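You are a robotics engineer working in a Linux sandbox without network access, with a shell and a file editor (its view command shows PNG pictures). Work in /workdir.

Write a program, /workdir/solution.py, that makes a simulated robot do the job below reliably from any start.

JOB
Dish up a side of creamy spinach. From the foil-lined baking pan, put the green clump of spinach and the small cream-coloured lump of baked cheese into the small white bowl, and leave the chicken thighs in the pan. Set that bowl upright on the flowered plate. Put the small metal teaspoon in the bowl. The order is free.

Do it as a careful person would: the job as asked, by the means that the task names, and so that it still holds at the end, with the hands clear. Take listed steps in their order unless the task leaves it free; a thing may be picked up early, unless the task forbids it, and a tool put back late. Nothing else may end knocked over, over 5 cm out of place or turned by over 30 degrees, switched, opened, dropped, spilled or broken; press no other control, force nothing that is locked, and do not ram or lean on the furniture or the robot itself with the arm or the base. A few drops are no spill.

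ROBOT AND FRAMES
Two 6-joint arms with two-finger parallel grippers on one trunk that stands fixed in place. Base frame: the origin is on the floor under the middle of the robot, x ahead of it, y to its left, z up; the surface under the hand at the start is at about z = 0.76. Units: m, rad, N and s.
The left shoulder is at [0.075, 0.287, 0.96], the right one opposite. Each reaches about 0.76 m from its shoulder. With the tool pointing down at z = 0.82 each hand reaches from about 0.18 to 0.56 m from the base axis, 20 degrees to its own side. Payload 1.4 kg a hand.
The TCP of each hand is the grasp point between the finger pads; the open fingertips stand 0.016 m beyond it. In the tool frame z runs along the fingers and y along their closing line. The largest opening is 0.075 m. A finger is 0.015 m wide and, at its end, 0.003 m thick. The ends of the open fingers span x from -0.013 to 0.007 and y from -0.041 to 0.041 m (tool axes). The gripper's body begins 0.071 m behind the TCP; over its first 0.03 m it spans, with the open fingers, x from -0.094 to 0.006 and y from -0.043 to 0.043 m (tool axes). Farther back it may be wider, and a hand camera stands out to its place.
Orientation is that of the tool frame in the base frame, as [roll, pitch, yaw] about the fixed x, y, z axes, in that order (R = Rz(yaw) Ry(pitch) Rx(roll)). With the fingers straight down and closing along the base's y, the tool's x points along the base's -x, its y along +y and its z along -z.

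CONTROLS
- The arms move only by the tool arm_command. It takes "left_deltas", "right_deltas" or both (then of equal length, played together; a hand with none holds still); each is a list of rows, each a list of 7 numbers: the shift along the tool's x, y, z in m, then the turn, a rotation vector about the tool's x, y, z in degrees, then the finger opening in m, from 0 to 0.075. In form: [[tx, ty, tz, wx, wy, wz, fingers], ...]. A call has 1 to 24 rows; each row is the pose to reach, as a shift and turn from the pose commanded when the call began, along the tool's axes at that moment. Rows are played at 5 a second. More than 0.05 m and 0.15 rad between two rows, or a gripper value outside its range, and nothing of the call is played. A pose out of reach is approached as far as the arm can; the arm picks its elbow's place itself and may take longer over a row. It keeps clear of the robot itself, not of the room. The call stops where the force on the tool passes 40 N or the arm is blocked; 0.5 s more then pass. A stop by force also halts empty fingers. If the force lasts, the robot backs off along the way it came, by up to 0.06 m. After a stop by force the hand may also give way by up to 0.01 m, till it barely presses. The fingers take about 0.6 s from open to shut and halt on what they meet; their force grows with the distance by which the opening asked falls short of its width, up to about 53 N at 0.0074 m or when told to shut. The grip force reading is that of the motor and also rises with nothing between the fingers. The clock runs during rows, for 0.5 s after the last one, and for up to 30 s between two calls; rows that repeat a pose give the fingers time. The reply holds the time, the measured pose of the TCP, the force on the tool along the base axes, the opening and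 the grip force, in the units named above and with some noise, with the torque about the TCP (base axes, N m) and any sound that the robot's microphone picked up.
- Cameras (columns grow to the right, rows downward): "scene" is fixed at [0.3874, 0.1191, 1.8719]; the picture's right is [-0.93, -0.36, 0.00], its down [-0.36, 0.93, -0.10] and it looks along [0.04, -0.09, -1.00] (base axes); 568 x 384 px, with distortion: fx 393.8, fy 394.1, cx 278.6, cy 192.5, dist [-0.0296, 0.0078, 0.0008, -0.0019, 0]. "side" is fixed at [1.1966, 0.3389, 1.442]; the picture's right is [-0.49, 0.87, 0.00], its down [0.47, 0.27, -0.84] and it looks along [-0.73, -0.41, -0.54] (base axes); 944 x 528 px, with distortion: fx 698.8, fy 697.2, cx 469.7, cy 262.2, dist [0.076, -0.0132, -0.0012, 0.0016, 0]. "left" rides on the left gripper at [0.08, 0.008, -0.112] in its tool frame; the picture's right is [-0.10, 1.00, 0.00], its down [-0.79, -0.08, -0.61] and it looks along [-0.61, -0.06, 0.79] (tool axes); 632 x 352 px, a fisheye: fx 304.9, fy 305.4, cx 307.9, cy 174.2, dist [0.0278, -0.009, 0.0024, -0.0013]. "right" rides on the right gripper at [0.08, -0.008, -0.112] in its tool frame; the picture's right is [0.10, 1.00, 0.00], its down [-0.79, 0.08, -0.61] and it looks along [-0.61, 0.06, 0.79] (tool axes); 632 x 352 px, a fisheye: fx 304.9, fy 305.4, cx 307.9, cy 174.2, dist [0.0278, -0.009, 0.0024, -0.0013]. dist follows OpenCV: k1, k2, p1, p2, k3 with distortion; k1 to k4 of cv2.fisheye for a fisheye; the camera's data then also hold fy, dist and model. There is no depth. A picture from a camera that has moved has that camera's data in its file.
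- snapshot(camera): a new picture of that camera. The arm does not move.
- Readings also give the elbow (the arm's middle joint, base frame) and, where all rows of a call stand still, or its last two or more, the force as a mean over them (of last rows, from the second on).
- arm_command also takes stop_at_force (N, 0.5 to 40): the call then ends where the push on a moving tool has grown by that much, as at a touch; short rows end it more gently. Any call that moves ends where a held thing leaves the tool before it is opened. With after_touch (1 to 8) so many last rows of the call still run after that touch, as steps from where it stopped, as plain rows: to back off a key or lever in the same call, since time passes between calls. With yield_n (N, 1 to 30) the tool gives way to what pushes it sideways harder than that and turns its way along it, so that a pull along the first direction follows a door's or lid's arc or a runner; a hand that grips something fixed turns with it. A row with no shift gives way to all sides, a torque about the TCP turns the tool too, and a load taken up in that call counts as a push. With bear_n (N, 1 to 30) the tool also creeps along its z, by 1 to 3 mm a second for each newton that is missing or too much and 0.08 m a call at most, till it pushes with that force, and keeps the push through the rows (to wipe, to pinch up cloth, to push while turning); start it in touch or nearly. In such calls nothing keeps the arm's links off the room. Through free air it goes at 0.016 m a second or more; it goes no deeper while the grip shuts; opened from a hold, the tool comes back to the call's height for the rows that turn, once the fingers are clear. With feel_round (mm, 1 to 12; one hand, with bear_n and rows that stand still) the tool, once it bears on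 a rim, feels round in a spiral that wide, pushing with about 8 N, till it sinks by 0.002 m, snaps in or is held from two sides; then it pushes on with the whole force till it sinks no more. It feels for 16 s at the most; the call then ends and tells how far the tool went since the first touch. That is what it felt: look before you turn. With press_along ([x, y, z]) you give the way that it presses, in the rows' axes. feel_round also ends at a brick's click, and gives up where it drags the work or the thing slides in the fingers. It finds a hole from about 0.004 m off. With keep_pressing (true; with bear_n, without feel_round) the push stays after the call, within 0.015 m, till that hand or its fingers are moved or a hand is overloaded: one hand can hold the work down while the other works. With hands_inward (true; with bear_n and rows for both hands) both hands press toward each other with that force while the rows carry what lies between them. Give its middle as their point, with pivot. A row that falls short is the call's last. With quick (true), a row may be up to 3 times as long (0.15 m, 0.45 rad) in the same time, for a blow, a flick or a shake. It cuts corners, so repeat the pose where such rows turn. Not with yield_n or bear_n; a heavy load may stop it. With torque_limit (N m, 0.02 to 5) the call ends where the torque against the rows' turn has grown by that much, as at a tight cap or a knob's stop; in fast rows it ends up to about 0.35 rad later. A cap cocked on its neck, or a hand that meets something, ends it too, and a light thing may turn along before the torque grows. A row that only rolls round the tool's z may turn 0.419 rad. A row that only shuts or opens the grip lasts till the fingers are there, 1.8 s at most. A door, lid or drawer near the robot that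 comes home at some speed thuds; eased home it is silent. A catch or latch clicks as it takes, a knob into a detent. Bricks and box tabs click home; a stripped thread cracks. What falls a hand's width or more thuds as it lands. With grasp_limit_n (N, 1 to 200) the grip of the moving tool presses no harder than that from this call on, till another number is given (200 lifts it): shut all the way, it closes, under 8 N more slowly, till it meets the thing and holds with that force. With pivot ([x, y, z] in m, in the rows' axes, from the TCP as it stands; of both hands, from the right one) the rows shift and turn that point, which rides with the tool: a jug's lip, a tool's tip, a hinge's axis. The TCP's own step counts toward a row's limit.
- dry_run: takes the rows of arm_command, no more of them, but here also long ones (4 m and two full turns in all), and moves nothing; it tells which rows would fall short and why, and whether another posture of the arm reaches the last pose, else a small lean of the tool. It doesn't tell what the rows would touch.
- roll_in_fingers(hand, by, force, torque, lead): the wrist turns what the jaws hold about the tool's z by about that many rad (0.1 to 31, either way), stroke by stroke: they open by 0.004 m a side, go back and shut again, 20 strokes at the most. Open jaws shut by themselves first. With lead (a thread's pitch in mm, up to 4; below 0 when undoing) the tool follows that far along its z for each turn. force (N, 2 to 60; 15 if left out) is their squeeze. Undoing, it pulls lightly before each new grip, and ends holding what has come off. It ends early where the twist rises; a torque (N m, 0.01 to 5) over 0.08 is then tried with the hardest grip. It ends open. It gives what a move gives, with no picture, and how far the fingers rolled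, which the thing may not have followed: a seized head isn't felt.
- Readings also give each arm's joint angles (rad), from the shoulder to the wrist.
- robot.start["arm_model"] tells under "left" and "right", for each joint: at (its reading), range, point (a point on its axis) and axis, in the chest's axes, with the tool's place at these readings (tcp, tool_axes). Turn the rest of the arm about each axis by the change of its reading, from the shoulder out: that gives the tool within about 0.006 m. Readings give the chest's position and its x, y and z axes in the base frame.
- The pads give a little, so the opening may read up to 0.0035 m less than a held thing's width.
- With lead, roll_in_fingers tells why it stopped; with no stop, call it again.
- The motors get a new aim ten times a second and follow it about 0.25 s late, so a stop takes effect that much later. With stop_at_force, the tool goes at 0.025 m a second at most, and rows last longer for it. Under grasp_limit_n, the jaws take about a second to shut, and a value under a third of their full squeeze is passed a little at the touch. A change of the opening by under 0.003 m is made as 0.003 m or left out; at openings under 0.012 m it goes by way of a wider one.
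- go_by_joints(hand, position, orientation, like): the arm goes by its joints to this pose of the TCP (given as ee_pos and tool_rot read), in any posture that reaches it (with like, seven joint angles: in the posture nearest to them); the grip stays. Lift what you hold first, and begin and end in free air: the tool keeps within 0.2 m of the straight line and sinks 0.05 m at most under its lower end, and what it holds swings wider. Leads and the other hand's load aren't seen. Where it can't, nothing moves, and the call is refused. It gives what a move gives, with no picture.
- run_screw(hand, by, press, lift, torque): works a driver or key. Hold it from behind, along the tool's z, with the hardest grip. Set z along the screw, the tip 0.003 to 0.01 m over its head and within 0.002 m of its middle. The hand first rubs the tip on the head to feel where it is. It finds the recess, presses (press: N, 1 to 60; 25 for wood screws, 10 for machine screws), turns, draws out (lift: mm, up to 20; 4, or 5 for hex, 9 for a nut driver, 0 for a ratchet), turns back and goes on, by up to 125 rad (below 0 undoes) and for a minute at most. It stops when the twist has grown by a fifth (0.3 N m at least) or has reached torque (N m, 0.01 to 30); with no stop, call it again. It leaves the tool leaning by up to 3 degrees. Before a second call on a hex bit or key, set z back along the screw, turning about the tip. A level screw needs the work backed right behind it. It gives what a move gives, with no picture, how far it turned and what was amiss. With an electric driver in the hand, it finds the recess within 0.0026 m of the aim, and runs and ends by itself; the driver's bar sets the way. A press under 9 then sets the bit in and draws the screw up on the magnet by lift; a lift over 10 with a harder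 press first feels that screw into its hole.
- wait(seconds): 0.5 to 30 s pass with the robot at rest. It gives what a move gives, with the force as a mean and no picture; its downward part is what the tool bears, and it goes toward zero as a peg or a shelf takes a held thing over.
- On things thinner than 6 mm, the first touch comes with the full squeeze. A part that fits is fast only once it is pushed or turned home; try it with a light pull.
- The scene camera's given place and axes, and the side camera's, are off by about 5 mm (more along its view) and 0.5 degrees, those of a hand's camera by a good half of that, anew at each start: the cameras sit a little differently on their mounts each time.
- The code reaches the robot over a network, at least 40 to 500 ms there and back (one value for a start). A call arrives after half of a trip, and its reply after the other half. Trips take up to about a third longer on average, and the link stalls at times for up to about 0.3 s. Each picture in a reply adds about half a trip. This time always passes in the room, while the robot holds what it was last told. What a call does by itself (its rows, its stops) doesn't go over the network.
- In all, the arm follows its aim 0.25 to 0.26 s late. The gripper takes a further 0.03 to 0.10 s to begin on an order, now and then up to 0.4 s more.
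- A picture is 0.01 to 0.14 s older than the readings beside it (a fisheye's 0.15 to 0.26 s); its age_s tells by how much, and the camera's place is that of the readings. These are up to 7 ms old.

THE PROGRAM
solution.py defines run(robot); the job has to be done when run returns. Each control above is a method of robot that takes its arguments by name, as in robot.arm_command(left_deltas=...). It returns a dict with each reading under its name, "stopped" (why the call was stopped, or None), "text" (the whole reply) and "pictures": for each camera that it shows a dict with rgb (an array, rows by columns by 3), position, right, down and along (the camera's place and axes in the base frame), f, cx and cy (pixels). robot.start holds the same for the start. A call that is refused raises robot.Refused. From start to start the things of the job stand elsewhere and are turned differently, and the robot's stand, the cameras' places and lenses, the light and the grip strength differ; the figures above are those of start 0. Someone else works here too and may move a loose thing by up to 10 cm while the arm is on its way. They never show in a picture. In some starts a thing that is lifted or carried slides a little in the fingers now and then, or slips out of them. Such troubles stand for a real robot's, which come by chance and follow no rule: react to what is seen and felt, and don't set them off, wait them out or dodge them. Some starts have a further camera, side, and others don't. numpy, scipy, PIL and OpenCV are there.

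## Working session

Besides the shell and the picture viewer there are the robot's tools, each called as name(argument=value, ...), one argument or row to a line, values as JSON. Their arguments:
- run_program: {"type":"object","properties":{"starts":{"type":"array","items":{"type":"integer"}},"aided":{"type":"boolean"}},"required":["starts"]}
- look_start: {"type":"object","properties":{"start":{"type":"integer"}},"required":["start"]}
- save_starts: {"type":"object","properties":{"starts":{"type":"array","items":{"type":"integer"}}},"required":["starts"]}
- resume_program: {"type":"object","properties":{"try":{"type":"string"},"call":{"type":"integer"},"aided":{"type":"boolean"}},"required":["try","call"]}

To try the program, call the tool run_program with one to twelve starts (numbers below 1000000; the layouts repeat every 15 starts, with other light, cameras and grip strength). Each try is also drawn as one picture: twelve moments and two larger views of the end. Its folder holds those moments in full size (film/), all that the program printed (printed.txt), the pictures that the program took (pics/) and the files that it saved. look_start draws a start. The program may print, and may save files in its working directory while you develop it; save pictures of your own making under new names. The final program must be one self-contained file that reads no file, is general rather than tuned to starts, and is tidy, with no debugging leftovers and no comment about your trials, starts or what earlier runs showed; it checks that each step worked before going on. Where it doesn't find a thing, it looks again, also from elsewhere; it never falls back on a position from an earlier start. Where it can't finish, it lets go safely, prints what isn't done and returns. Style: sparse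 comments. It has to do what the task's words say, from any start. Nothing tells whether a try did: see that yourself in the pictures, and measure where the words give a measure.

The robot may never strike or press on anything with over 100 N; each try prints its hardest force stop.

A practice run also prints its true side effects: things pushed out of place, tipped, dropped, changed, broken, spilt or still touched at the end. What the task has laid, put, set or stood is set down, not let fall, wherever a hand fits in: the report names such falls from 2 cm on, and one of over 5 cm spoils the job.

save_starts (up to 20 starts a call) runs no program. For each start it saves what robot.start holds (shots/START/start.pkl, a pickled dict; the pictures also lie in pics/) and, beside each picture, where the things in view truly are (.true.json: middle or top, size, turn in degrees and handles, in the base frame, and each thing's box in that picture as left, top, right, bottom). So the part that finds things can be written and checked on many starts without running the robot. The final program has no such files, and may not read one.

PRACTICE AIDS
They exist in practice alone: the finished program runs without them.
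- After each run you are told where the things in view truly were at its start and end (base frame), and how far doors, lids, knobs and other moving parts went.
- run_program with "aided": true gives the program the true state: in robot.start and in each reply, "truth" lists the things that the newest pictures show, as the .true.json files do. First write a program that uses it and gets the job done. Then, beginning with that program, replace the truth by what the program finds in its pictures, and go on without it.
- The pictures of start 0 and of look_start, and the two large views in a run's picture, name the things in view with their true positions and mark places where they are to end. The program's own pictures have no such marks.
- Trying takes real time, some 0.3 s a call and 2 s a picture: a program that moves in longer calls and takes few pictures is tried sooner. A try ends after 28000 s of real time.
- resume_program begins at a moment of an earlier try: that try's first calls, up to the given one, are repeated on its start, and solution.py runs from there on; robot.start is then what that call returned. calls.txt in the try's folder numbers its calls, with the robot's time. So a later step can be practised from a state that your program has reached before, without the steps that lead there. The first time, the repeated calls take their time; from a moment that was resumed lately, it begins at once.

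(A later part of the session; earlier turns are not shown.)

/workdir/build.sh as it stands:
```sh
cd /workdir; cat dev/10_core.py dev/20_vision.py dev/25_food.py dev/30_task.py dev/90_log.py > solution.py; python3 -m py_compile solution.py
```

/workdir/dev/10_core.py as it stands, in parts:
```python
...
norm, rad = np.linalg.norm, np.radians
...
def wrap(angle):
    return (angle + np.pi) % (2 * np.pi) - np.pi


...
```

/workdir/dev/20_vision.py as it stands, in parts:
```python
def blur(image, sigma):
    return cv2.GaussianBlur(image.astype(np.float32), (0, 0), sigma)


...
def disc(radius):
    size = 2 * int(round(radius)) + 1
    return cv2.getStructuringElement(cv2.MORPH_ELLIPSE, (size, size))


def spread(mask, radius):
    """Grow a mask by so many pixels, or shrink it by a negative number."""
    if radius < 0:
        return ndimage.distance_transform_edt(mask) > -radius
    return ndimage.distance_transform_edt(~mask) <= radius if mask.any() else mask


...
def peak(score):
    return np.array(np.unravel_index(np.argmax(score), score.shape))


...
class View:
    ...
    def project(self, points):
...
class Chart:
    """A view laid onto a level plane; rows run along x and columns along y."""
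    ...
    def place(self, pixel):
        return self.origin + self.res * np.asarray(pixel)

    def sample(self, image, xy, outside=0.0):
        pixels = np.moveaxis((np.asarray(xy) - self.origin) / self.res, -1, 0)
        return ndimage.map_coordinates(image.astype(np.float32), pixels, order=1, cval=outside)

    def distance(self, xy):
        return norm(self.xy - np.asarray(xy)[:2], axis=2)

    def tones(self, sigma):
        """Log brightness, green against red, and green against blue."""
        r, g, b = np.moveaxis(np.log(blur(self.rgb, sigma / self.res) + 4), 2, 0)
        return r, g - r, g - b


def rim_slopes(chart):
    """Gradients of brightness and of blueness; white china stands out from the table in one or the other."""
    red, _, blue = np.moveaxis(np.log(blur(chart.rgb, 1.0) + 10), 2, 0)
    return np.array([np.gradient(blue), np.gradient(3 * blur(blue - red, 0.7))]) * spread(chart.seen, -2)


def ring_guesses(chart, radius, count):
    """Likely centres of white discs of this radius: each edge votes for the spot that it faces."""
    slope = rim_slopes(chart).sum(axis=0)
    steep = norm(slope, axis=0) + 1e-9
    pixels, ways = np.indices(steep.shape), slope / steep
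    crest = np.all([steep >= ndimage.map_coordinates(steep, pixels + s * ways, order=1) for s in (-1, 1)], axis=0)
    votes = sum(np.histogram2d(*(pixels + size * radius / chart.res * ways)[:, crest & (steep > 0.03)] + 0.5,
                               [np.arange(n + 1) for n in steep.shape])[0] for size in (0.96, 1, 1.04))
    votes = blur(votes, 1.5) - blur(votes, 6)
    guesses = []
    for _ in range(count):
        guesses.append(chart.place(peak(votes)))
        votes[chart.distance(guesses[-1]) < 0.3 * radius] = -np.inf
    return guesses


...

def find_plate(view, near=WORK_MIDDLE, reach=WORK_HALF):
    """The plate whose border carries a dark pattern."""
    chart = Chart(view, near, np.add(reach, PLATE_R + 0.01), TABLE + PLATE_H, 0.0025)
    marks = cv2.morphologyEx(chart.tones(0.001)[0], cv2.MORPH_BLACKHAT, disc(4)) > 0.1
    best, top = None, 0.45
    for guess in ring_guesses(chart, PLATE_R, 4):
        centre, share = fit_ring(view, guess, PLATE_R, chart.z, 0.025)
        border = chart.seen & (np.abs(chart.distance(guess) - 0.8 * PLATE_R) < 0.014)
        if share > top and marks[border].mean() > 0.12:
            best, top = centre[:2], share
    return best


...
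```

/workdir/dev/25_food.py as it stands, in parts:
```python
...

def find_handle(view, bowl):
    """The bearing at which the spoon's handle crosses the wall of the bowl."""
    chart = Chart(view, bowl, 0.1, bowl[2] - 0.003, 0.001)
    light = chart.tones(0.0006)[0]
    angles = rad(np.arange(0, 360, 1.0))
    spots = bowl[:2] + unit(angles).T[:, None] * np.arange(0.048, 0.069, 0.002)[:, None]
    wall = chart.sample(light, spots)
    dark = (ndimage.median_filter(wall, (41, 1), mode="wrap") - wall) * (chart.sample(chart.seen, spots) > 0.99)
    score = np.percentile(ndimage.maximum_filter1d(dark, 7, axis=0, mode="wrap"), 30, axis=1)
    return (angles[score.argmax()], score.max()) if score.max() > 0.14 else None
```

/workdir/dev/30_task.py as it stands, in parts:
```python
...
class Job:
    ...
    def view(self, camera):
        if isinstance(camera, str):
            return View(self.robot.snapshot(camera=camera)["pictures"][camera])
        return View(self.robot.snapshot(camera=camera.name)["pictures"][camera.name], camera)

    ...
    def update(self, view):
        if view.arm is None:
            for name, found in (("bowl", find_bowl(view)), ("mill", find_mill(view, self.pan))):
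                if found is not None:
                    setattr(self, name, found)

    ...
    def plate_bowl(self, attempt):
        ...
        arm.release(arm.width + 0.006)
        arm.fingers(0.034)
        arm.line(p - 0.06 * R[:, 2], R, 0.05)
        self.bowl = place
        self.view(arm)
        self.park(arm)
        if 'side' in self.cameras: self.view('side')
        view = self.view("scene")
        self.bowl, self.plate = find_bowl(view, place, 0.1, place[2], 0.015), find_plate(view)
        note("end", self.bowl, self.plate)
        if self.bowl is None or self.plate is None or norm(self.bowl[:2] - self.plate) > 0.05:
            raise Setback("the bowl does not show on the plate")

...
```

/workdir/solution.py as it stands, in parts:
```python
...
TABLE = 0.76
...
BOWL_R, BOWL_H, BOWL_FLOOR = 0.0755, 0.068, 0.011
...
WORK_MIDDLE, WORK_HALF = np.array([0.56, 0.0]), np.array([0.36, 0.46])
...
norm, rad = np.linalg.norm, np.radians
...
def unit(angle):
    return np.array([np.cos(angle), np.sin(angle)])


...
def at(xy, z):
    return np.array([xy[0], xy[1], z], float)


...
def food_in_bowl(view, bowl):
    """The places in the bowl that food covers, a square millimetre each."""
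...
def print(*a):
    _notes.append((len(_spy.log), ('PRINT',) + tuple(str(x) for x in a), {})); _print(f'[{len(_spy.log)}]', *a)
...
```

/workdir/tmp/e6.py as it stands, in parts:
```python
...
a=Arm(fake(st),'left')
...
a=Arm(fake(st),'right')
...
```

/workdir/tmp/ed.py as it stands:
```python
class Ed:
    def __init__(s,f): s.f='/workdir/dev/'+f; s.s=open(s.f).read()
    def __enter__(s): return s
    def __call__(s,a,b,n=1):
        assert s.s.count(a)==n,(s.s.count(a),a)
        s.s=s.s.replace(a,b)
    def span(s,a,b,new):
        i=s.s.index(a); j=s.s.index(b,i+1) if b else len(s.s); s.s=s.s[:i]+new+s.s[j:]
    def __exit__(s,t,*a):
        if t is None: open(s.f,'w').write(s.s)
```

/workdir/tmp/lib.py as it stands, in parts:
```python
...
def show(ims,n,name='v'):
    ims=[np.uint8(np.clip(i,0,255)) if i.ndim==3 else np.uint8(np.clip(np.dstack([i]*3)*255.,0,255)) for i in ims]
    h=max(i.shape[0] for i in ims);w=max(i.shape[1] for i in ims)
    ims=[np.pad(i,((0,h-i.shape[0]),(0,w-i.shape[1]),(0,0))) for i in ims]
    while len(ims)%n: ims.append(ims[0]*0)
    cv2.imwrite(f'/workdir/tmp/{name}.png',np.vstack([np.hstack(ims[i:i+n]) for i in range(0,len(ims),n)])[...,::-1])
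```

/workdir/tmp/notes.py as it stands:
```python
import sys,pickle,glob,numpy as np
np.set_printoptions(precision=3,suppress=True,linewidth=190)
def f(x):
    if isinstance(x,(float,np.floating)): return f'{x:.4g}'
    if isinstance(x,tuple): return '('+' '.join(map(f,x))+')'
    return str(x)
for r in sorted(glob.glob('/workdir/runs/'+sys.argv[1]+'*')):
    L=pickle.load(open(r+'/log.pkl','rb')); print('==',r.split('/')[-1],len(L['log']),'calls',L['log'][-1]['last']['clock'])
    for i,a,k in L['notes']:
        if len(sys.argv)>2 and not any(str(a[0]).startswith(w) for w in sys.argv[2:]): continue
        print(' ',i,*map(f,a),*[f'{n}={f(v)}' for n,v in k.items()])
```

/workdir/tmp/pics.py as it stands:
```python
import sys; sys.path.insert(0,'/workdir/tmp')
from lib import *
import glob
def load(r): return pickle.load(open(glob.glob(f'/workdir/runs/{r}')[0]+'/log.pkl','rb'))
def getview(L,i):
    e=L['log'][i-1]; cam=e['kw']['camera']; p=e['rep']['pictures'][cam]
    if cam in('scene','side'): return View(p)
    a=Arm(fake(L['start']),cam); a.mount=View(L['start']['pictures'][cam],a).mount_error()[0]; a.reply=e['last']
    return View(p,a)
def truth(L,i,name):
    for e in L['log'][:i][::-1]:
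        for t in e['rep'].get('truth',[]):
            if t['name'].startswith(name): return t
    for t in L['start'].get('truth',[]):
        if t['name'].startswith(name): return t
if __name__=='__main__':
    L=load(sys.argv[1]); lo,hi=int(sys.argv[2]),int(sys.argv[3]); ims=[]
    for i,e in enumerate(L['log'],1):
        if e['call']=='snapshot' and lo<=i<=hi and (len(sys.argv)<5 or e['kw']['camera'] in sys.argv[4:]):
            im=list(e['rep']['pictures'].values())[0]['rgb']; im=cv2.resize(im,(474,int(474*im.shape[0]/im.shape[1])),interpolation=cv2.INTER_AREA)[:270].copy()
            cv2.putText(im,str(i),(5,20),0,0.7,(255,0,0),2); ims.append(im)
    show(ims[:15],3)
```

View /workdir/tmp/v.png

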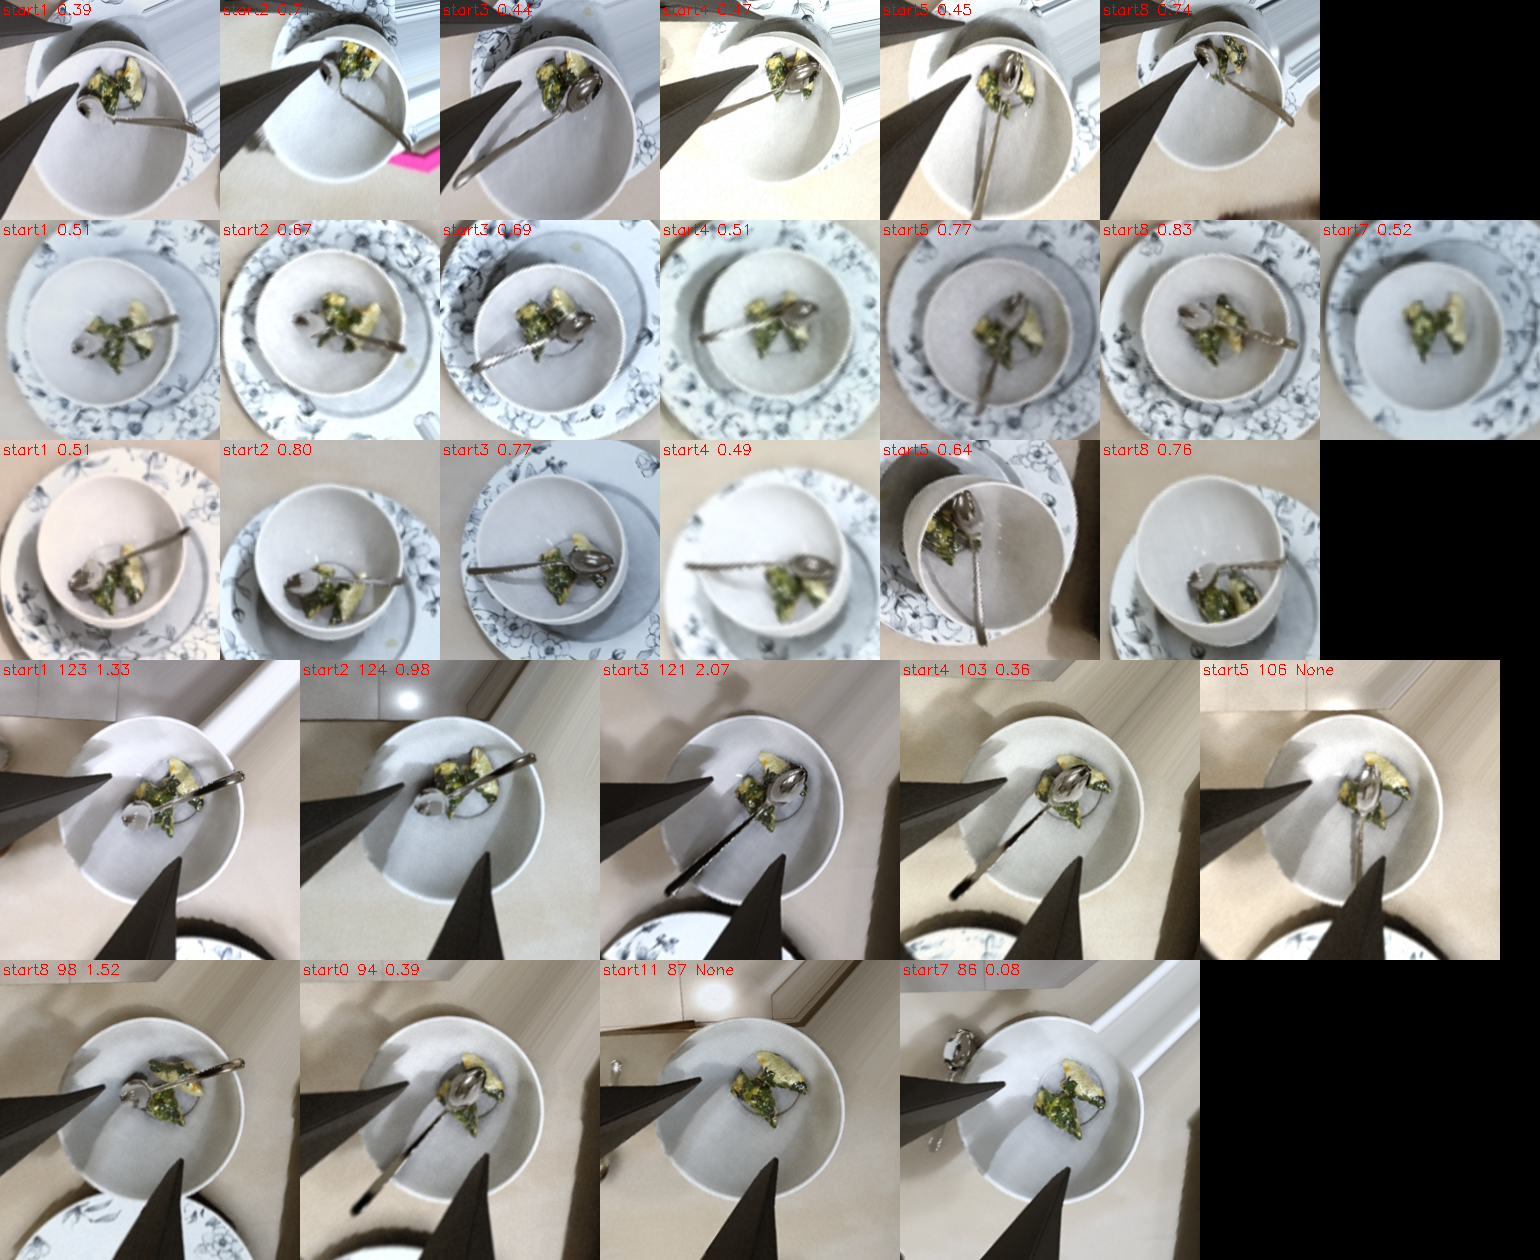

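```bash
cd /workdir; cat tmp/e6.py | head -40; cat > tmp/p4.py <<'EOF'
import sys; sys.path.insert(0,'tmp')
from ed import Ed
with Ed('20_vision.py') as r:
    r.span("def ring_guesses(", "def find_plate(", '''def ring_guesses(chart, radius, count, lip=False):
    """Likely centres of white discs of this radius: each edge votes for the spot that it faces."""
    slope = rim_slopes(chart).sum(axis=0)
    steep = norm(slope, axis=0) + 1e-9
    pixels, ways = np.indices(steep.shape), slope / steep
    crest = np.all([steep >= ndimage.map_coordinates(steep, pixels + s * ways, order=1) for s in (-1, 1)], axis=0)
    crest &= steep > (0.02 if lip else 0.03)
    votes = sum(np.histogram2d(*(pixels + size * radius / chart.res * ways)[:, crest] + 0.5,
                               [np.arange(n + 1) for n in steep.shape])[0]
                for size in ((0.96, 1, 1.04, -0.92, -0.96) if lip else (0.96, 1, 1.04)))
    votes = blur(votes, 1.5) - blur(votes, 6)
    guesses = []
    for _ in range(count):
        guesses.append(chart.place(peak(votes)))
        votes[chart.distance(guesses[-1]) < 0.3 * radius] = -np.inf
    return guesses


def fit_ring(view, centre, radius, z, edge=0.03, lip=False):
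    """The middle of a rim of known radius and the share of it that shows; a hand's camera also tells its height.

    Against other china a rim shows by its lip, which is brighter than the wall inside it.
    """
    chart = Chart(view, centre, radius + 0.03, z, 0.001)
    slopes, seen = rim_slopes(chart), spread(chart.seen, -2)
    cues = [(slope, 0) for slope in slopes] + [(-slopes[0], 0.0045)] * lip
    ways = unit(np.linspace(0, 2 * np.pi, 90, endpoint=False)).T
    best, sizes = np.r_[centre[:2], radius], [1, 1, 0.3 if view.arm is None else 1]
    for step, n in ((0.002, 4), (0.0008, 2), (0.0003, 2)):
        circles = best + step * np.mgrid[-n:n + 1, -n:n + 1, -n:n + 1].reshape(3, -1).T * sizes
        spots = circles[:, None, :2] + circles[:, None, 2:] * ways
        fall = 0
        for slope, inset in cues:
            x, y = (chart.sample(image, spots - inset * ways) for image in slope)
            fall = fall + np.maximum(-x * ways[:, 0] - y * ways[:, 1] - 2 * np.abs(x * ways[:, 1] - y * ways[:, 0]), 0)
        count = np.maximum(chart.sample(seen, spots).sum(axis=1), 0.6 * len(ways))
        pick = np.argmax((fall / (fall + 0.05)).sum(axis=1) / count)
        best, share = circles[pick], (fall[pick] > edge).sum() / count[pick]
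    if view.arm is None:
        return at(best, z), share
    return view.pos + (at(best, z) - view.pos) * radius / best[2], share


def find_bowl(view, near=WORK_MIDDLE, reach=WORK_HALF, z=TABLE + BOWL_H):
    """The white bowl; once it holds food, a fainter rim will do."""
    chart = Chart(view, near, np.add(reach, BOWL_R + 0.01), z, 0.002)
    light, _, yellow = chart.tones(0.002)
    for lip, edge, least in ((False, 0.03, 0.62), (True, 0.012, 0.55)):
        fits = []
        for guess in ring_guesses(chart, BOWL_R, 3 + 2 * lip, lip):
            wall = chart.seen & (np.abs(chart.distance(guess) - 0.8 * BOWL_R) < 0.008)
            if (np.abs(guess - near[:2]) > reach).any() or not wall.any():
                continue
            if np.median(light[wall]) > np.percentile(light[chart.seen], 75) - 0.9 and np.median(yellow[wall]) < 0.3:
                if not lip or 300 < len(food_in_bowl(view, at(guess, z))) < 3500:
                    fits.append(fit_ring(view, guess, BOWL_R, z, edge, lip))
        DBG.append((lip, [(c, round(s, 2)) for c, s in fits]))
        centre, share = max(fits, key=lambda fit: fit[1], default=(None, 0))
        if share > least:
            return centre
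    return None

DBG = []
''')
with Ed('30_task.py') as r:
    r("find_bowl(view, place, 0.1, place[2], 0.015)", "find_bowl(view, place, 0.1, place[2])")
EOF
python3 tmp/p4.py; sh build.sh; cat > tmp/e11.py <<'EOF'
import sys; sys.path.insert(0,'/workdir/tmp')
from pics import *
import solution as S
for r in sorted(sum([glob.glob('/workdir/runs/'+p+'*') for p in sys.argv[1:]],[])):
    L=load(r.split('/')[-1]); un=[i for i,a,k in L['notes'] if a[0]=='unloaded']
    if not un: continue
    n={}
    for i,e in enumerate(L['log'],1):
        if i>un[0]+2 and e['call']=='snapshot':
            cam=e['kw']['camera']; n[cam]=n.get(cam,0)+1
            if n[cam]>(3 if cam=='right' else 1): continue
            v=getview(L,i); b=np.array(truth(L,i,'small bowl')['centre']); b[2]+=.034; DBG.clear()
            f=find_bowl(v,b,.12,b[2]) if cam=='right' else find_bowl(v)
            print(r[-10:],i,cam,None if f is None else np.round((f-b)*1e3),[(l,[(int(norm((c-b)[:2])*1e3),float(s)) for c,s in x]) for l,x in DBG])
EOF
cat tmp/lib.py | head -20; python3 tmp/e11.py 013 008_start7
```

```text
import sys; sys.path.insert(0,'/workdir/tmp')
from pics import *
cases=[]
for s in range(0,20):
    st,T=shot(s); cases+=[(f's{s}',View(st['pictures']['scene']),np.array(T['small bowl']['centre'][:2]))]
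    p=find_plate(cases[-1][1]); 
    if p is None or norm(p-T['flowered plate']['centre'][:2])>0.02: print('plate',s,p)
for r in ('005*','007_start0','007_start11'):
    L=load(r)
    for i,e in enumerate(L['log'],1):
        if e['call']=='snapshot' and i<119:
            v=getview(L,i); tb=np.array(truth(L,i,'small bowl')['centre'])
            if v.arm and norm(v.tcp[:2]-tb[:2])<0.12 and abs(tb[2]-0.794)<0.003: cases.append((f'{r[2]}{r[-1]}:{i}',v,tb[:2]))
out=[]
for name,v,tb in cases:
        chart=Chart(v,*((WORK_MIDDLE,WORK_HALF+0.08) if v.arm is None else (tb,0.2)),0.83,0.002)
        T,F=(0,0),0
        for g in ring_guesses(chart,BOWL_R,3):
            c,sh=fit_ring(v,g,BOWL_R,0.83)
            if norm(c[:2]-tb)<0.025: T=max(T,(sh,c[2]))
            elif v.arm is None or np.abs(g-tb).max()<0.12: F=max(F,sh)
        out.append(f'{name} {T[0]:.2f}/{F:.2f} {T[1]:.3f}')
print(' | '.join(out))
a=Arm(fake(st),'left')
for r in (0.48,0.5,0.52,0.54,0.56,0.6,0.64):
    p=at(a.base+[r,0],0.775); print(r,[(lambda R: None if R is None else round(np.degrees(np.arccos(-R[2,2]))))(a.lean(p,tool_axes(rad(95)),hs)) for hs in ((0.755,),(0.755,0.81),(0.755,0.86),(0.87,))])
a=Arm(fake(st),'right')
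for r in (0.55,0.58,0.6,0.62,0.64,0.66):
    p=at(a.base+[r,0],0.815); print(r,[(lambda R: None if R is None else round(np.degrees(np.arccos(-R[2,2]))))(a.lean(p,tool_axes(rad(hd)),(0.8,0.83))) for hd in (90,65)])
L=load('007_start0'); v=getview(L,69); print(find_spoon(v), find_spoon(v,avoid=[(find_bowl(v),BOWL_R)]))
ch=Chart(v,[0.41,-0.17],0.12,0.767,0.0005); show([ch.rgb[::-1,::-1]],1)
import pickle,json,time,sys,types
src=''.join(open(f'/workdir/dev/{f}').read() for f in ('10_core.py','20_vision.py','25_food.py','30_task.py') if __import__('os').path.exists(f'/workdir/dev/{f}'))
exec(compile(src,'sol','exec'),globals())
np.set_printoptions(precision=3,suppress=True,linewidth=190)
def shot(s):
    st=pickle.load(open(f'/workdir/shots/{s}/start.pkl','rb')); T={}
    for c in st['pictures']: T.update({t['name']:t for t in json.load(open(f'/workdir/shots/{s}/pics/000_{c}.true.json'))['things']})
    return st,T
def fake(st): return types.SimpleNamespace(start=st,Refused=Exception)
def show(ims,n,name='v'):
    ims=[np.uint8(np.clip(i,0,255)) if i.ndim==3 else np.uint8(np.clip(np.dstack([i]*3)*255.,0,255)) for i in ims]
    h=max(i.shape[0] for i in ims);w=max(i.shape[1] for i in ims)
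    ims=[np.pad(i,((0,h-i.shape[0]),(0,w-i.shape[1]),(0,0))) for i in ims]
    while len(ims)%n: ims.append(ims[0]*0)
    cv2.imwrite(f'/workdir/tmp/{name}.png',np.vstack([np.hstack(ims[i:i+n]) for i in range(0,len(ims),n)])[...,::-1])
008_start7 117 scene [10. -1. -6.] [(False, [(9, 0.41), (29, 0.26)]), (True, [(9, 0.99), (28, 0.58)])]
008_start7 120 side [-5. -8. -6.] [(False, [(9, 0.48), (28, 0.21)]), (True, [(9, 0.98), (36, 0.48)])]
008_start7 123 left None [(False, [(93, 0.16), (82, 0.17)]), (True, [(72, 0.32)])]
008_start7 131 right [-2.  2.  1.] [(False, [(3, 0.62), (122, 0.28), (132, 0.32)])]
008_start7 133 right [5. 7. 6.] [(False, [(8, 0.42), (89, 0.27), (20, 0.32)]), (True, [(8, 0.9), (66, 0.48), (103, 0.44), (20, 0.38), (93, 0.39)])]
008_start7 135 right [-1. 16. 14.] [(False, [(92, 0.22), (18, 0.26), (91, 0.32)]), (True, [(16, 0.81), (88, 0.47), (142, 0.38), (153, 0.4)])]
013_start1 149 right [19.  3.  8.] [(False, [(37, 0.49), (7, 0.35), (55, 0.41)]), (True, [(19, 0.75), (6, 0.45), (38, 0.43), (54, 0.54)])]
013_start1 152 side [-6.  2. -6.] [(False, [(34, 0.26)]), (True, [(5, 0.84), (34, 0.43)])]
013_start1 153 scene [  2. -12.  -6.] [(False, [(25, 0.3), (31, 0.2)]), (True, [(11, 0.81), (26, 0.49)])]
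013_start1 161 left [-3. 18. 22.] [(False, [(23, 0.27), (40, 0.32), (103, 0.22)]), (True, [(18, 0.84), (31, 0.37), (302, 0.47)])]
013_start1 169 right [ 10. -17.  25.] [(False, [(26, 0.38), (60, 0.23), (40, 0.24)]), (True, [(19, 0.83), (17, 0.82), (45, 0.57), (74, 0.37), (75, 0.61)])]
013_start1 171 right [-2. -2. 23.] [(False, [(32, 0.3), (7, 0.29), (71, 0.3)]), (True, [(2, 0.77), (42, 0.51), (34, 0.59), (30, 0.38)])]
013_start2 153 right [ 3.  4. -2.] [(False, [(4, 0.62), (61, 0.37), (59, 0.15)])]
013_start2 156 side [ 3. -1. -6.] [(False, [(3, 0.69)])]
013_start2 157 scene [-7. -1. -6.] [(False, [(22, 0.39), (6, 0.56)]), (True, [(6, 0.98), (22, 0.56), (38, 0.48)])]
013_start3 148 right [17.  6. 14.] [(False, [(29, 0.52), (76, 0.37)]), (True, [(18, 0.65), (13, 0.46), (27, 0.5)])]
013_start3 151 side [-5. -2. -6.] [(False, [(19, 0.28), (37, 0.26), (425, 0.27)]), (True, [(5, 0.93), (20, 0.5), (44, 0.5), (53, 0.33)])]
013_start3 152 scene [11. -1. -6.] [(False, [(11, 0.64)])]
013_start4 130 right [ 2. -1. -1.] [(False, [(9, 0.36), (147, 0.41), (51, 0.33)]), (True, [(2, 0.8), (51, 0.37), (35, 0.48), (29, 0.44)])]
013_start4 134 side [ 2. -2. -6.] [(False, [(48, 0.18), (20, 0.12), (362, 0.13)]), (True, [(2, 0.76), (55, 0.32), (52, 0.33)])]
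013_start4 135 scene [-7.  9. -6.] [(False, [(11, 0.42), (60, 0.23)]), (True, [(10, 0.96), (25, 0.47), (62, 0.44)])]
013_start4 143 left None [(False, [(216, 0.42), (70, 0.24), (182, 0.29)]), (True, [(214, 0.54), (217, 0.43), (118, 0.46)])]
013_start4 149 right None [(False, [(109, 0.46), (102, 0.35), (120, 0.17)]), (True, [(134, 0.5), (107, 0.44)])]
013_start4 164 right None [(False, [(111, 0.41), (105, 0.46), (128, 0.22)]), (True, [(128, 0.54), (108, 0.46)])]
013_start5 181 right [23.  8.  6.] [(False, [(44, 0.49), (12, 0.3), (64, 0.37)]), (True, [(24, 0.71), (10, 0.47), (63, 0.41), (48, 0.37), (78, 0.27)])]
013_start5 184 side [11.  7. -6.] [(False, [(11, 0.28), (399, 0.26), (12, 0.6)]), (True, [(12, 0.98), (11, 0.36), (56, 0.48)])]
013_start5 185 scene [ 4.  6. -6.] [(False, [(7, 0.64)])]
013_start5 193 left [-27.  16. -32.] [(False, [(204, 0.42), (12, 0.32), (31, 0.23)]), (True, [(199, 0.59), (31, 0.6), (86, 0.53), (224, 0.49)])]
013_start5 199 right None [(False, [(94, 0.35), (75, 0.24)]), (True, [(122, 0.35), (68, 0.33)])]
013_start5 214 right None [(False, [(76, 0.33), (76, 0.28)]), (True, [(111, 0.39), (72, 0.37)])]
013_start8 127 right [  3.   2. -11.] [(False, [(4, 0.62), (65, 0.37), (98, 0.28)])]
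013_start8 131 side [-5. -4. -6.] [(False, [(6, 0.72), (17, 0.31)])]
013_start8 132 scene [-2.  6. -6.] [(False, [(5, 0.71), (41, 0.26)])]
```

```bash
cd /workdir; cat > tmp/p5.py <<'EOF'
import sys; sys.path.insert(0,'tmp')
from ed import Ed
with Ed('20_vision.py') as r:
    r("(True, 0.012, 0.55)", "(True, 0.012, 0.66)")
    r("        DBG.append((lip, [(c, round(s, 2)) for c, s in fits]))\n", "")
    r("\nDBG = []\n", "\n\n")
with Ed('25_food.py') as r:
    r.span("def find_handle(", None, '''def find_handle(view, bowl, least=0.1):
    """The bearing at which the spoon's handle crosses the wall of the bowl."""
    chart = Chart(view, bowl, 0.1, bowl[2] - 0.003, 0.001)
    thin = cv2.morphologyEx(chart.tones(0.0006)[0], cv2.MORPH_BLACKHAT, disc(7)) * chart.seen
    angles = rad(np.arange(0, 360, 1.0))
    wall = chart.sample(thin, bowl[:2] + unit(angles).T[:, None] * np.arange(0.05, 0.069, 0.002)[:, None])
    score = np.percentile(ndimage.maximum_filter1d(wall, 9, axis=0, mode="wrap"), 30, axis=1)
    return (angles[score.argmax()], score.max()) if score.max() > least else None
''')
EOF
python3 tmp/p5.py; cat > tmp/e12.py <<'EOF'
import sys; sys.path.insert(0,'/workdir/tmp')
from pics import *
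res={}
for r in sorted(sum([glob.glob('/workdir/runs/'+p+'*') for p in sys.argv[1:]],[])):
    L=load(r.split('/')[-1]); n={}
    look={i for i,a,k in L['notes'] if a[0] in('handle','in bowl')}
    for i,e in enumerate(L['log'],1):
        if e['call']!='snapshot': continue
        cam=e['kw']['camera']
        if cam in('left','right') and i not in look: continue
        if cam in('scene','side') and e['last']['right_ee_pos'][2]<1.0: continue
        b=np.array(truth(L,i,'small bowl')['centre']); b[2]+=.034; t=truth(L,i,'teas'); inside=norm(np.array(t['centre'][:2])-b[:2])<.05
        key=(cam if cam in('scene','side') else 'hand',bool(inside)); n[key]=n.get(key,0)+1
        if n[key]>3: continue
        v=getview(L,i); f=find_bowl(v,b,.06,b[2])
        if f is None: res.setdefault('nobowl',[]).append((r[-10:],i)); continue
        h=find_handle(v,f,0); res.setdefault(key,[]).append(f'{h[1]:.2f}'+(f'({np.degrees(wrap(h[0]-rad(t["yaw"]+180))):.0f})' if inside else ''))
for k,v in res.items(): print(k,*sorted(v))
EOF
python3 tmp/e12.py 013 008
```

```text
('scene', False) 0.02 0.02 0.03 0.03 0.03 0.03 0.03 0.03 0.03 0.03 0.04 0.04 0.04 0.04 0.04 0.04 0.04 0.04 0.04 0.05 0.05 0.05 0.05 0.06 0.07 0.16 0.22
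('hand', False) 0.05 0.06 0.06 0.07 0.07 0.07 0.07 0.08 0.08 0.08 0.09 0.09 0.09 0.09 0.10 0.11 0.13 0.14 0.15 0.60
('hand', True) 0.09(107) 0.10(106) 0.22(-9) 0.27(-10) 0.31(-8) 0.33(-8) 1.01(4) 1.10(9) 1.20(4) 1.24(-11) 1.39(-11) 1.72(9) 1.86(2) 1.89(3)
('scene', True) 0.15(0) 0.15(0) 0.16(0) 0.17(14) 0.20(-9) 0.20(-9) 0.27(2) 0.27(5) 0.40(-8) 0.42(-12) 0.42(-7) 0.47(1) 0.59(-8) 0.60(-8) 0.67(2) 0.71(-7) 0.78(-6)
('side', False) 0.61 0.62 0.64 0.65
('side', True) 0.42(-110) 0.43(-110) 0.44(-110) 0.45(-6) 0.46(-6) 0.47(-6) 0.55(-74) 0.74(2) 1.04(-34)
nobowl ('013_start5', 112) ('013_start5', 120) ('013_start5', 128)
```

```bash
cd /workdir; cat > tmp/nudge.py <<'EOF'
import sys; sys.path.insert(0,'/workdir/tmp')
from pics import *
for r in sorted(glob.glob('/workdir/runs/'+sys.argv[1]+'*')):
    L=load(r.split('/')[-1]); known=[]; out=[]
    for i,e in enumerate([dict(rep=L['start'],last=L['start'])]+L['log']):
        for t in e['rep'].get('truth',[]):
            if t['name'].split()[0] in('lump','spinach','teaspoon','small'): continue
            c=np.array(t['centre']); m=[k for k in known if k['name']==t['name'] and norm(np.array(k['centre'])-c)<.06 and abs(k['centre'][2]-c[2])<.005]
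            if not m: known.append(dict(t)); continue
            k=m[0]; d=norm(np.array(k['centre'])-c); a=abs((k.get('yaw') or 0)-(t.get('yaw') or 0))
            if d>.0025 or 1.5<a<358:
                out.append(f"{t['name']}@{i} {d*1e3:.0f}mm {a:.0f}deg R{e['last']['right_ee_pos']}"); k.update(t)
    print(r.split('/')[-1],*out,sep='\n   ')
EOF
python3 tmp/nudge.py 013; python3 tmp/notes.py 013 height rest width PRINT "in bowl" | cut -c1-70 | grep -v "bowl is not\|camera does" | awk '/==/{printf "\n%s",$0;next}{$1=$1;printf " | %s",$0}'; python3 tmp/moves.py 013_start5 spinach | head -4;  python3 tmp/pics.py 013_start5 36 50
```

```text
013_start1
013_start2
   flowered plate@141 46mm 10deg R[0.5368, -0.1238, 0.8354]
   flowered plate@142 4mm 0deg R[0.6308, -0.1332, 0.8312]
013_start3
013_start4
   baked chicken thigh@58 3mm 0deg R[0.2871, -0.4722, 1.0184]
   pepper mill@148 4mm 0deg R[0.3982, -0.3246, 0.888]
   pepper mill@152 3mm 0deg R[0.3961, -0.3248, 0.8958]
   pepper mill@163 4mm 0deg R[0.3988, -0.3212, 0.8877]
   pepper mill@167 3mm 0deg R[0.397, -0.3216, 0.8949]
   pepper mill@178 3mm 0deg R[0.3984, -0.3222, 0.888]
   pepper mill@182 3mm 0deg R[0.3967, -0.3211, 0.8948]
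   pepper mill@193 3mm 0deg R[0.3989, -0.3206, 0.8887]
   pepper mill@197 3mm 0deg R[0.397, -0.3204, 0.895]
   pepper mill@208 3mm 0deg R[0.3993, -0.3231, 0.8878]
   pepper mill@214 3mm 0deg R[0.3968, -0.3221, 0.8942]
   pepper mill@241 4mm 1deg R[0.4007, -0.3232, 0.8878]
   pepper mill@245 4mm 0deg R[0.398, -0.3229, 0.8961]
   pepper mill@256 3mm 0deg R[0.3987, -0.3278, 0.8869]
   pepper mill@260 3mm 0deg R[0.3976, -0.3274, 0.8945]
   pepper mill@271 3mm 0deg R[0.3979, -0.3206, 0.8875]
   pepper mill@275 3mm 0deg R[0.3959, -0.3205, 0.895]
   pepper mill@308 4mm 0deg R[0.3992, -0.3195, 0.888]
   pepper mill@312 3mm 0deg R[0.3971, -0.3186, 0.8946]
   pepper mill@313 3mm 0deg R[0.2879, -0.4716, 1.021]
   pepper mill@323 5mm 0deg R[0.3987, -0.3254, 0.8883]
   pepper mill@327 4mm 0deg R[0.396, -0.3245, 0.8957]
   pepper mill@338 3mm 0deg R[0.3962, -0.316, 0.8875]
   pepper mill@343 3mm 0deg R[0.288, -0.472, 1.0202]
   pepper mill@353 3mm 0deg R[0.3981, -0.3261, 0.8882]
   pepper mill@357 3mm 0deg R[0.3953, -0.326, 0.8953]
   pepper mill@368 3mm 0deg R[0.3988, -0.3255, 0.8888]
   pepper mill@375 3mm 0deg R[0.2889, -0.4718, 1.0188]
   pepper mill@386 4mm 0deg R[0.3979, -0.3175, 0.8872]
   pepper mill@391 4mm 1deg R[0.2871, -0.4732, 1.0188]
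   pepper mill@401 5mm 0deg R[0.3989, -0.3192, 0.8865]
   pepper mill@405 4mm 0deg R[0.3958, -0.3187, 0.8943]
   pepper mill@431 4mm 0deg R[0.3999, -0.3225, 0.8871]
   pepper mill@436 5mm 0deg R[0.2881, -0.473, 1.0207]
   pepper mill@446 5mm 0deg R[0.4002, -0.3242, 0.8884]
   pepper mill@452 3mm 0deg R[0.3997, -0.3241, 0.896]
   pepper mill@464 3mm 0deg R[0.3989, -0.3186, 0.8875]
   pepper mill@469 5mm 0deg R[0.2882, -0.4727, 1.0194]
013_start5
   tumbler@141 2mm 7deg R[0.6267, -0.3078, 0.8487]
   pepper mill@198 9mm 0deg R[0.4014, -0.324, 0.8888]
   pepper mill@203 9mm 0deg R[0.2877, -0.4732, 1.0211]
   pepper mill@213 9mm 0deg R[0.4015, -0.3292, 0.8883]
   pepper mill@218 9mm 0deg R[0.2883, -0.4733, 1.0204]
   pepper mill@251 9mm 0deg R[0.4018, -0.3315, 0.8881]
   pepper mill@256 9mm 0deg R[0.2878, -0.472, 1.0196]
   pepper mill@272 9mm 0deg R[0.4016, -0.3265, 0.8876]
   pepper mill@277 9mm 0deg R[0.289, -0.4736, 1.0198]
   pepper mill@363 10mm 0deg R[0.4017, -0.3188, 0.8883]
   pepper mill@368 10mm 0deg R[0.2881, -0.4732, 1.0195]
   pepper mill@399 10mm 0deg R[0.4023, -0.3346, 0.8881]
   pepper mill@404 10mm 0deg R[0.2874, -0.4727, 1.0206]
013_start8
   baked chicken thigh@51 4mm 0deg R[0.2869, -0.4713, 1.0207]
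   flowered plate@116 39mm 11deg R[0.6039, -0.0744, 0.8335]

== 013_start1 265 calls 424.1 | 11 height cheese 0.7564 | 18 rest 0.7635 | 21 width cheese 0.7633 0.0151 | 34 in bowl 1027 | 44 height spinach 0.7641 | 51 rest 0.7664 | 54 width spinach 0.764 0.0209 | 68 in bowl 2413 | 86 width teaspoon 0.7619 0.0048 | 87 PRINT Setback: the right arm was stopped: stopped in row 5 (right | 109 width teaspoon 0.7614 0.005 | 136 width bowl 0.8087 0.0115 | 153 PRINT Setback: the bowl does not show on the plate
== 013_start2 157 calls 307.2 | 11 height cheese 0.7485 | 18 rest 0.7648 | 22 width cheese 0.7645 0.0154 | 35 in bowl 1018 | 45 height spinach 0.7591 | 51 rest 0.7774 | 54 width spinach 0.7745 0.0199 | 55 PRINT Setback: the left arm was stopped: stopped in row 7 (left h | 68 height spinach 0.765 | 75 rest 0.7706 | 78 width spinach 0.7691 0.03 | 92 in bowl 2479 | 110 width teaspoon 0.7616 0.0053 | 137 width bowl 0.7887 0.0134
== 013_start3 152 calls 286.0 | 10 height cheese 0.759 | 18 rest 0.7638 | 21 width cheese 0.7641 0.0172 | 34 in bowl 1031 | 43 height spinach 0.7629 | 50 rest 0.7764 | 53 width spinach 0.7766 0.0177 | 54 PRINT Setback: the left arm was stopped: stopped in row 4 (left h | 68 height spinach 0.7623 | 75 rest 0.7654 | 78 width spinach 0.7646 0.02 | 91 in bowl 2410 | 107 width teaspoon 0.7625 0.0052 | 135 width bowl 0.8178 0.0044
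== 013_start4 490 calls 833.3 | 10 height cheese 0.7391 | 19 rest 0.7654 | 23 width cheese 0.7639 0.0137 | 36 in bowl 1091 | 45 height spinach 0.7708 | 54 rest 0.7654 | 57 width spinach 0.764 0.0205 | 69 in bowl 2347 | 87 width teaspoon 0.76 0.005 | 117 width bowl 0.7919 0.0128 | 135 PRINT Setback: the bowl does not show on the plate
== 013_start5 417 calls 991.9 | 11 height cheese 0.7595 | 18 rest 0.7668 | 21 width cheese 0.7658 0.0157 | 34 in bowl 1129 | 41 PRINT Setback: the spinach is not where it was seen | 53 height spinach 0.7687 | 60 rest 0.7687 | 63 width spinach 0.7666 0.021 | 75 in bowl 2555 | 92 width teaspoon 0.7621 0.0045 | 106 PRINT Setback: the teaspoon does not show in the bowl | 114 PRINT Setback: the teaspoon is not where it was seen | 122 PRINT Setback: the teaspoon is not where it was seen | 131 PRINT Setback: the teaspoon is not where it was seen | 142 PRINT Setback: the teaspoon is not where it was seen | 153 PRINT Setback: the teaspoon is not where it was seen | 156 PRINT Not done: the teaspoon is not in the bowl | 168 width bowl 0.804 0.0123 | 185 PRINT Setback: the bowl does not show on the plate
== 013_start8 132 calls 236.4 | 10 height cheese 0.7496 | 17 rest 0.765 | 20 width cheese 0.7644 0.0173 | 35 in bowl 1111 | 44 height spinach 0.7677 | 51 rest 0.7688 | 54 width spinach 0.7681 0.0208 | 67 in bowl 2522 | 84 width teaspoon 0.7604 0.0048 | 112 width bowl 0.784 0.0146== /workdir/runs/013_start5
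  spinach 1 go_b [0.606 0.259 0.772] None None L [0.2531, 0.0999, 1.019] R [0.2509, -0.1065, 1.0202]
  spinach 60 arm_ [0.609 0.259 0.775] None None L [0.6084, 0.2618, 0.7844] R [0.2878, -0.4734, 1.0194]
  spinach 64 arm_ [0.595 0.26  0.82 ] None None L [0.5957, 0.2643, 0.8295] R [0.2878, -0.4734, 1.0194]
```

View /workdir/tmp/v.png

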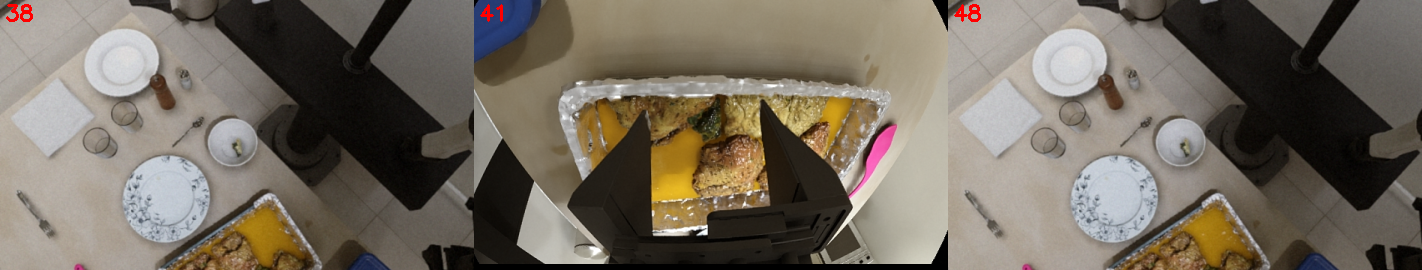

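```bash
cd /workdir; cat > tmp/e13.py <<'EOF'
import sys; sys.path.insert(0,'/workdir/tmp')
from pics import *
ims=[]
for r in sorted(sum([glob.glob('/workdir/runs/'+p+'*') for p in sys.argv[1:]],[])):
    L=load(r.split('/')[-1]); N=L['notes']
    js=[j for j,(i,a,k) in enumerate(N) if a[0]=='width' and a[1]=='bowl' or a[0]=='bowl width']
    if not js: continue
    j=js[0]; b0=[a[2] for i,a,k in N[:j] if a[0]=='bowl'][-1]
    cs=[(i,a) for i,a,k in N[:j] if a[0]=='confirm'][-2:]
    tb=np.array(truth(L,cs[0][0],'small bowl')['centre'])+[0,0,.034]
    t2=truth(L,N[j][0],'small bowl'); t3=truth(L,N[j][0]+4,'small bowl')
    print(r[-10:],'front',(b0-tb)*1e3,*[f'{a[1]*1e3} {a[2]:.2f}' for i,a in cs],'w',N[j][1][-1] if N[j][1][0]=='width' else N[j][1][1],'moved',(np.array(t2['centre'])+[0,0,.034]-tb)*1e3,'tilt',t2['tilt'],t3['tilt'])
    b=b0
    for i,a in cs[:2]:
        b=b+a[1]; v=getview(L,i); im=v.rgb.copy()
        for c,col in ((b0,(255,0,0)),(b,(0,200,0))):
            ring=np.c_[c[:2]+BOWL_R*unit(np.linspace(0,6.28,60)).T,np.full(60,c[2])]
            for u in v.project(ring): cv2.circle(im,tuple(np.int32(u)),1,col,-1)
    ims.append(im[:300,200:580])
show(ims,4)
EOF
python3 tmp/e13.py 013 008
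```

```text
008_start0 front [-0.71   2.353 -0.075] [ 1.831  1.301 -2.14 ] 1.01 [-0.708  1.386  0.814] 1.02 w 0.0126 moved [ 7. -5.  2.] tilt 3 4
008_start7 front [ 0.213  5.464 -2.611] [-1.959  0.181  7.198] 0.92 [-1.612  1.379  0.44 ] 0.94 w 0.0115 moved [ 2. -7.  6.] tilt 12 15
013_start1 front [4.502 8.452 2.588] [ 1.413 -5.516  7.271] 0.52 [-2.275 -0.876  5.267] 0.65 w 0.0115 moved [ 3. -1.  1.] tilt 3 2
013_start2 front [ 0.173 -0.614 -2.225] [ 1.668  2.165 -2.902] 0.94 [ 0.611  1.817 -0.485] 0.97 w 0.0134 moved [ 7. -4.  1.] tilt 2 11
013_start3 front [-0.043 14.708  2.544] [-2.892 -3.088 10.182] 0.57 [-7.372 -4.679 10.233] 0.68 w 0.0044 moved [ 0. -4.  2.] tilt 3 5
013_start4 front [-0.89  -0.469 -0.669] [-6.657  2.667  4.68 ] 0.91 [10.778 -2.968 -5.838] 0.82 w 0.0128 moved [ 5. -2.  2.] tilt 4 4
013_start5 front [ 1.329 15.206 -2.596] [-1.421 -1.878  9.727] 0.53 [-2.128 -0.931  3.231] 0.58 w 0.0123 moved [ 5. -2.  1.] tilt 2 2
013_start8 front [ 0.23  -3.482 -2.524] [  2.924   3.252 -10.729] 0.70 [0.474 2.548 0.501] 0.66 w 0.0146 moved [ 9. -6.  3.] tilt 5 10
```

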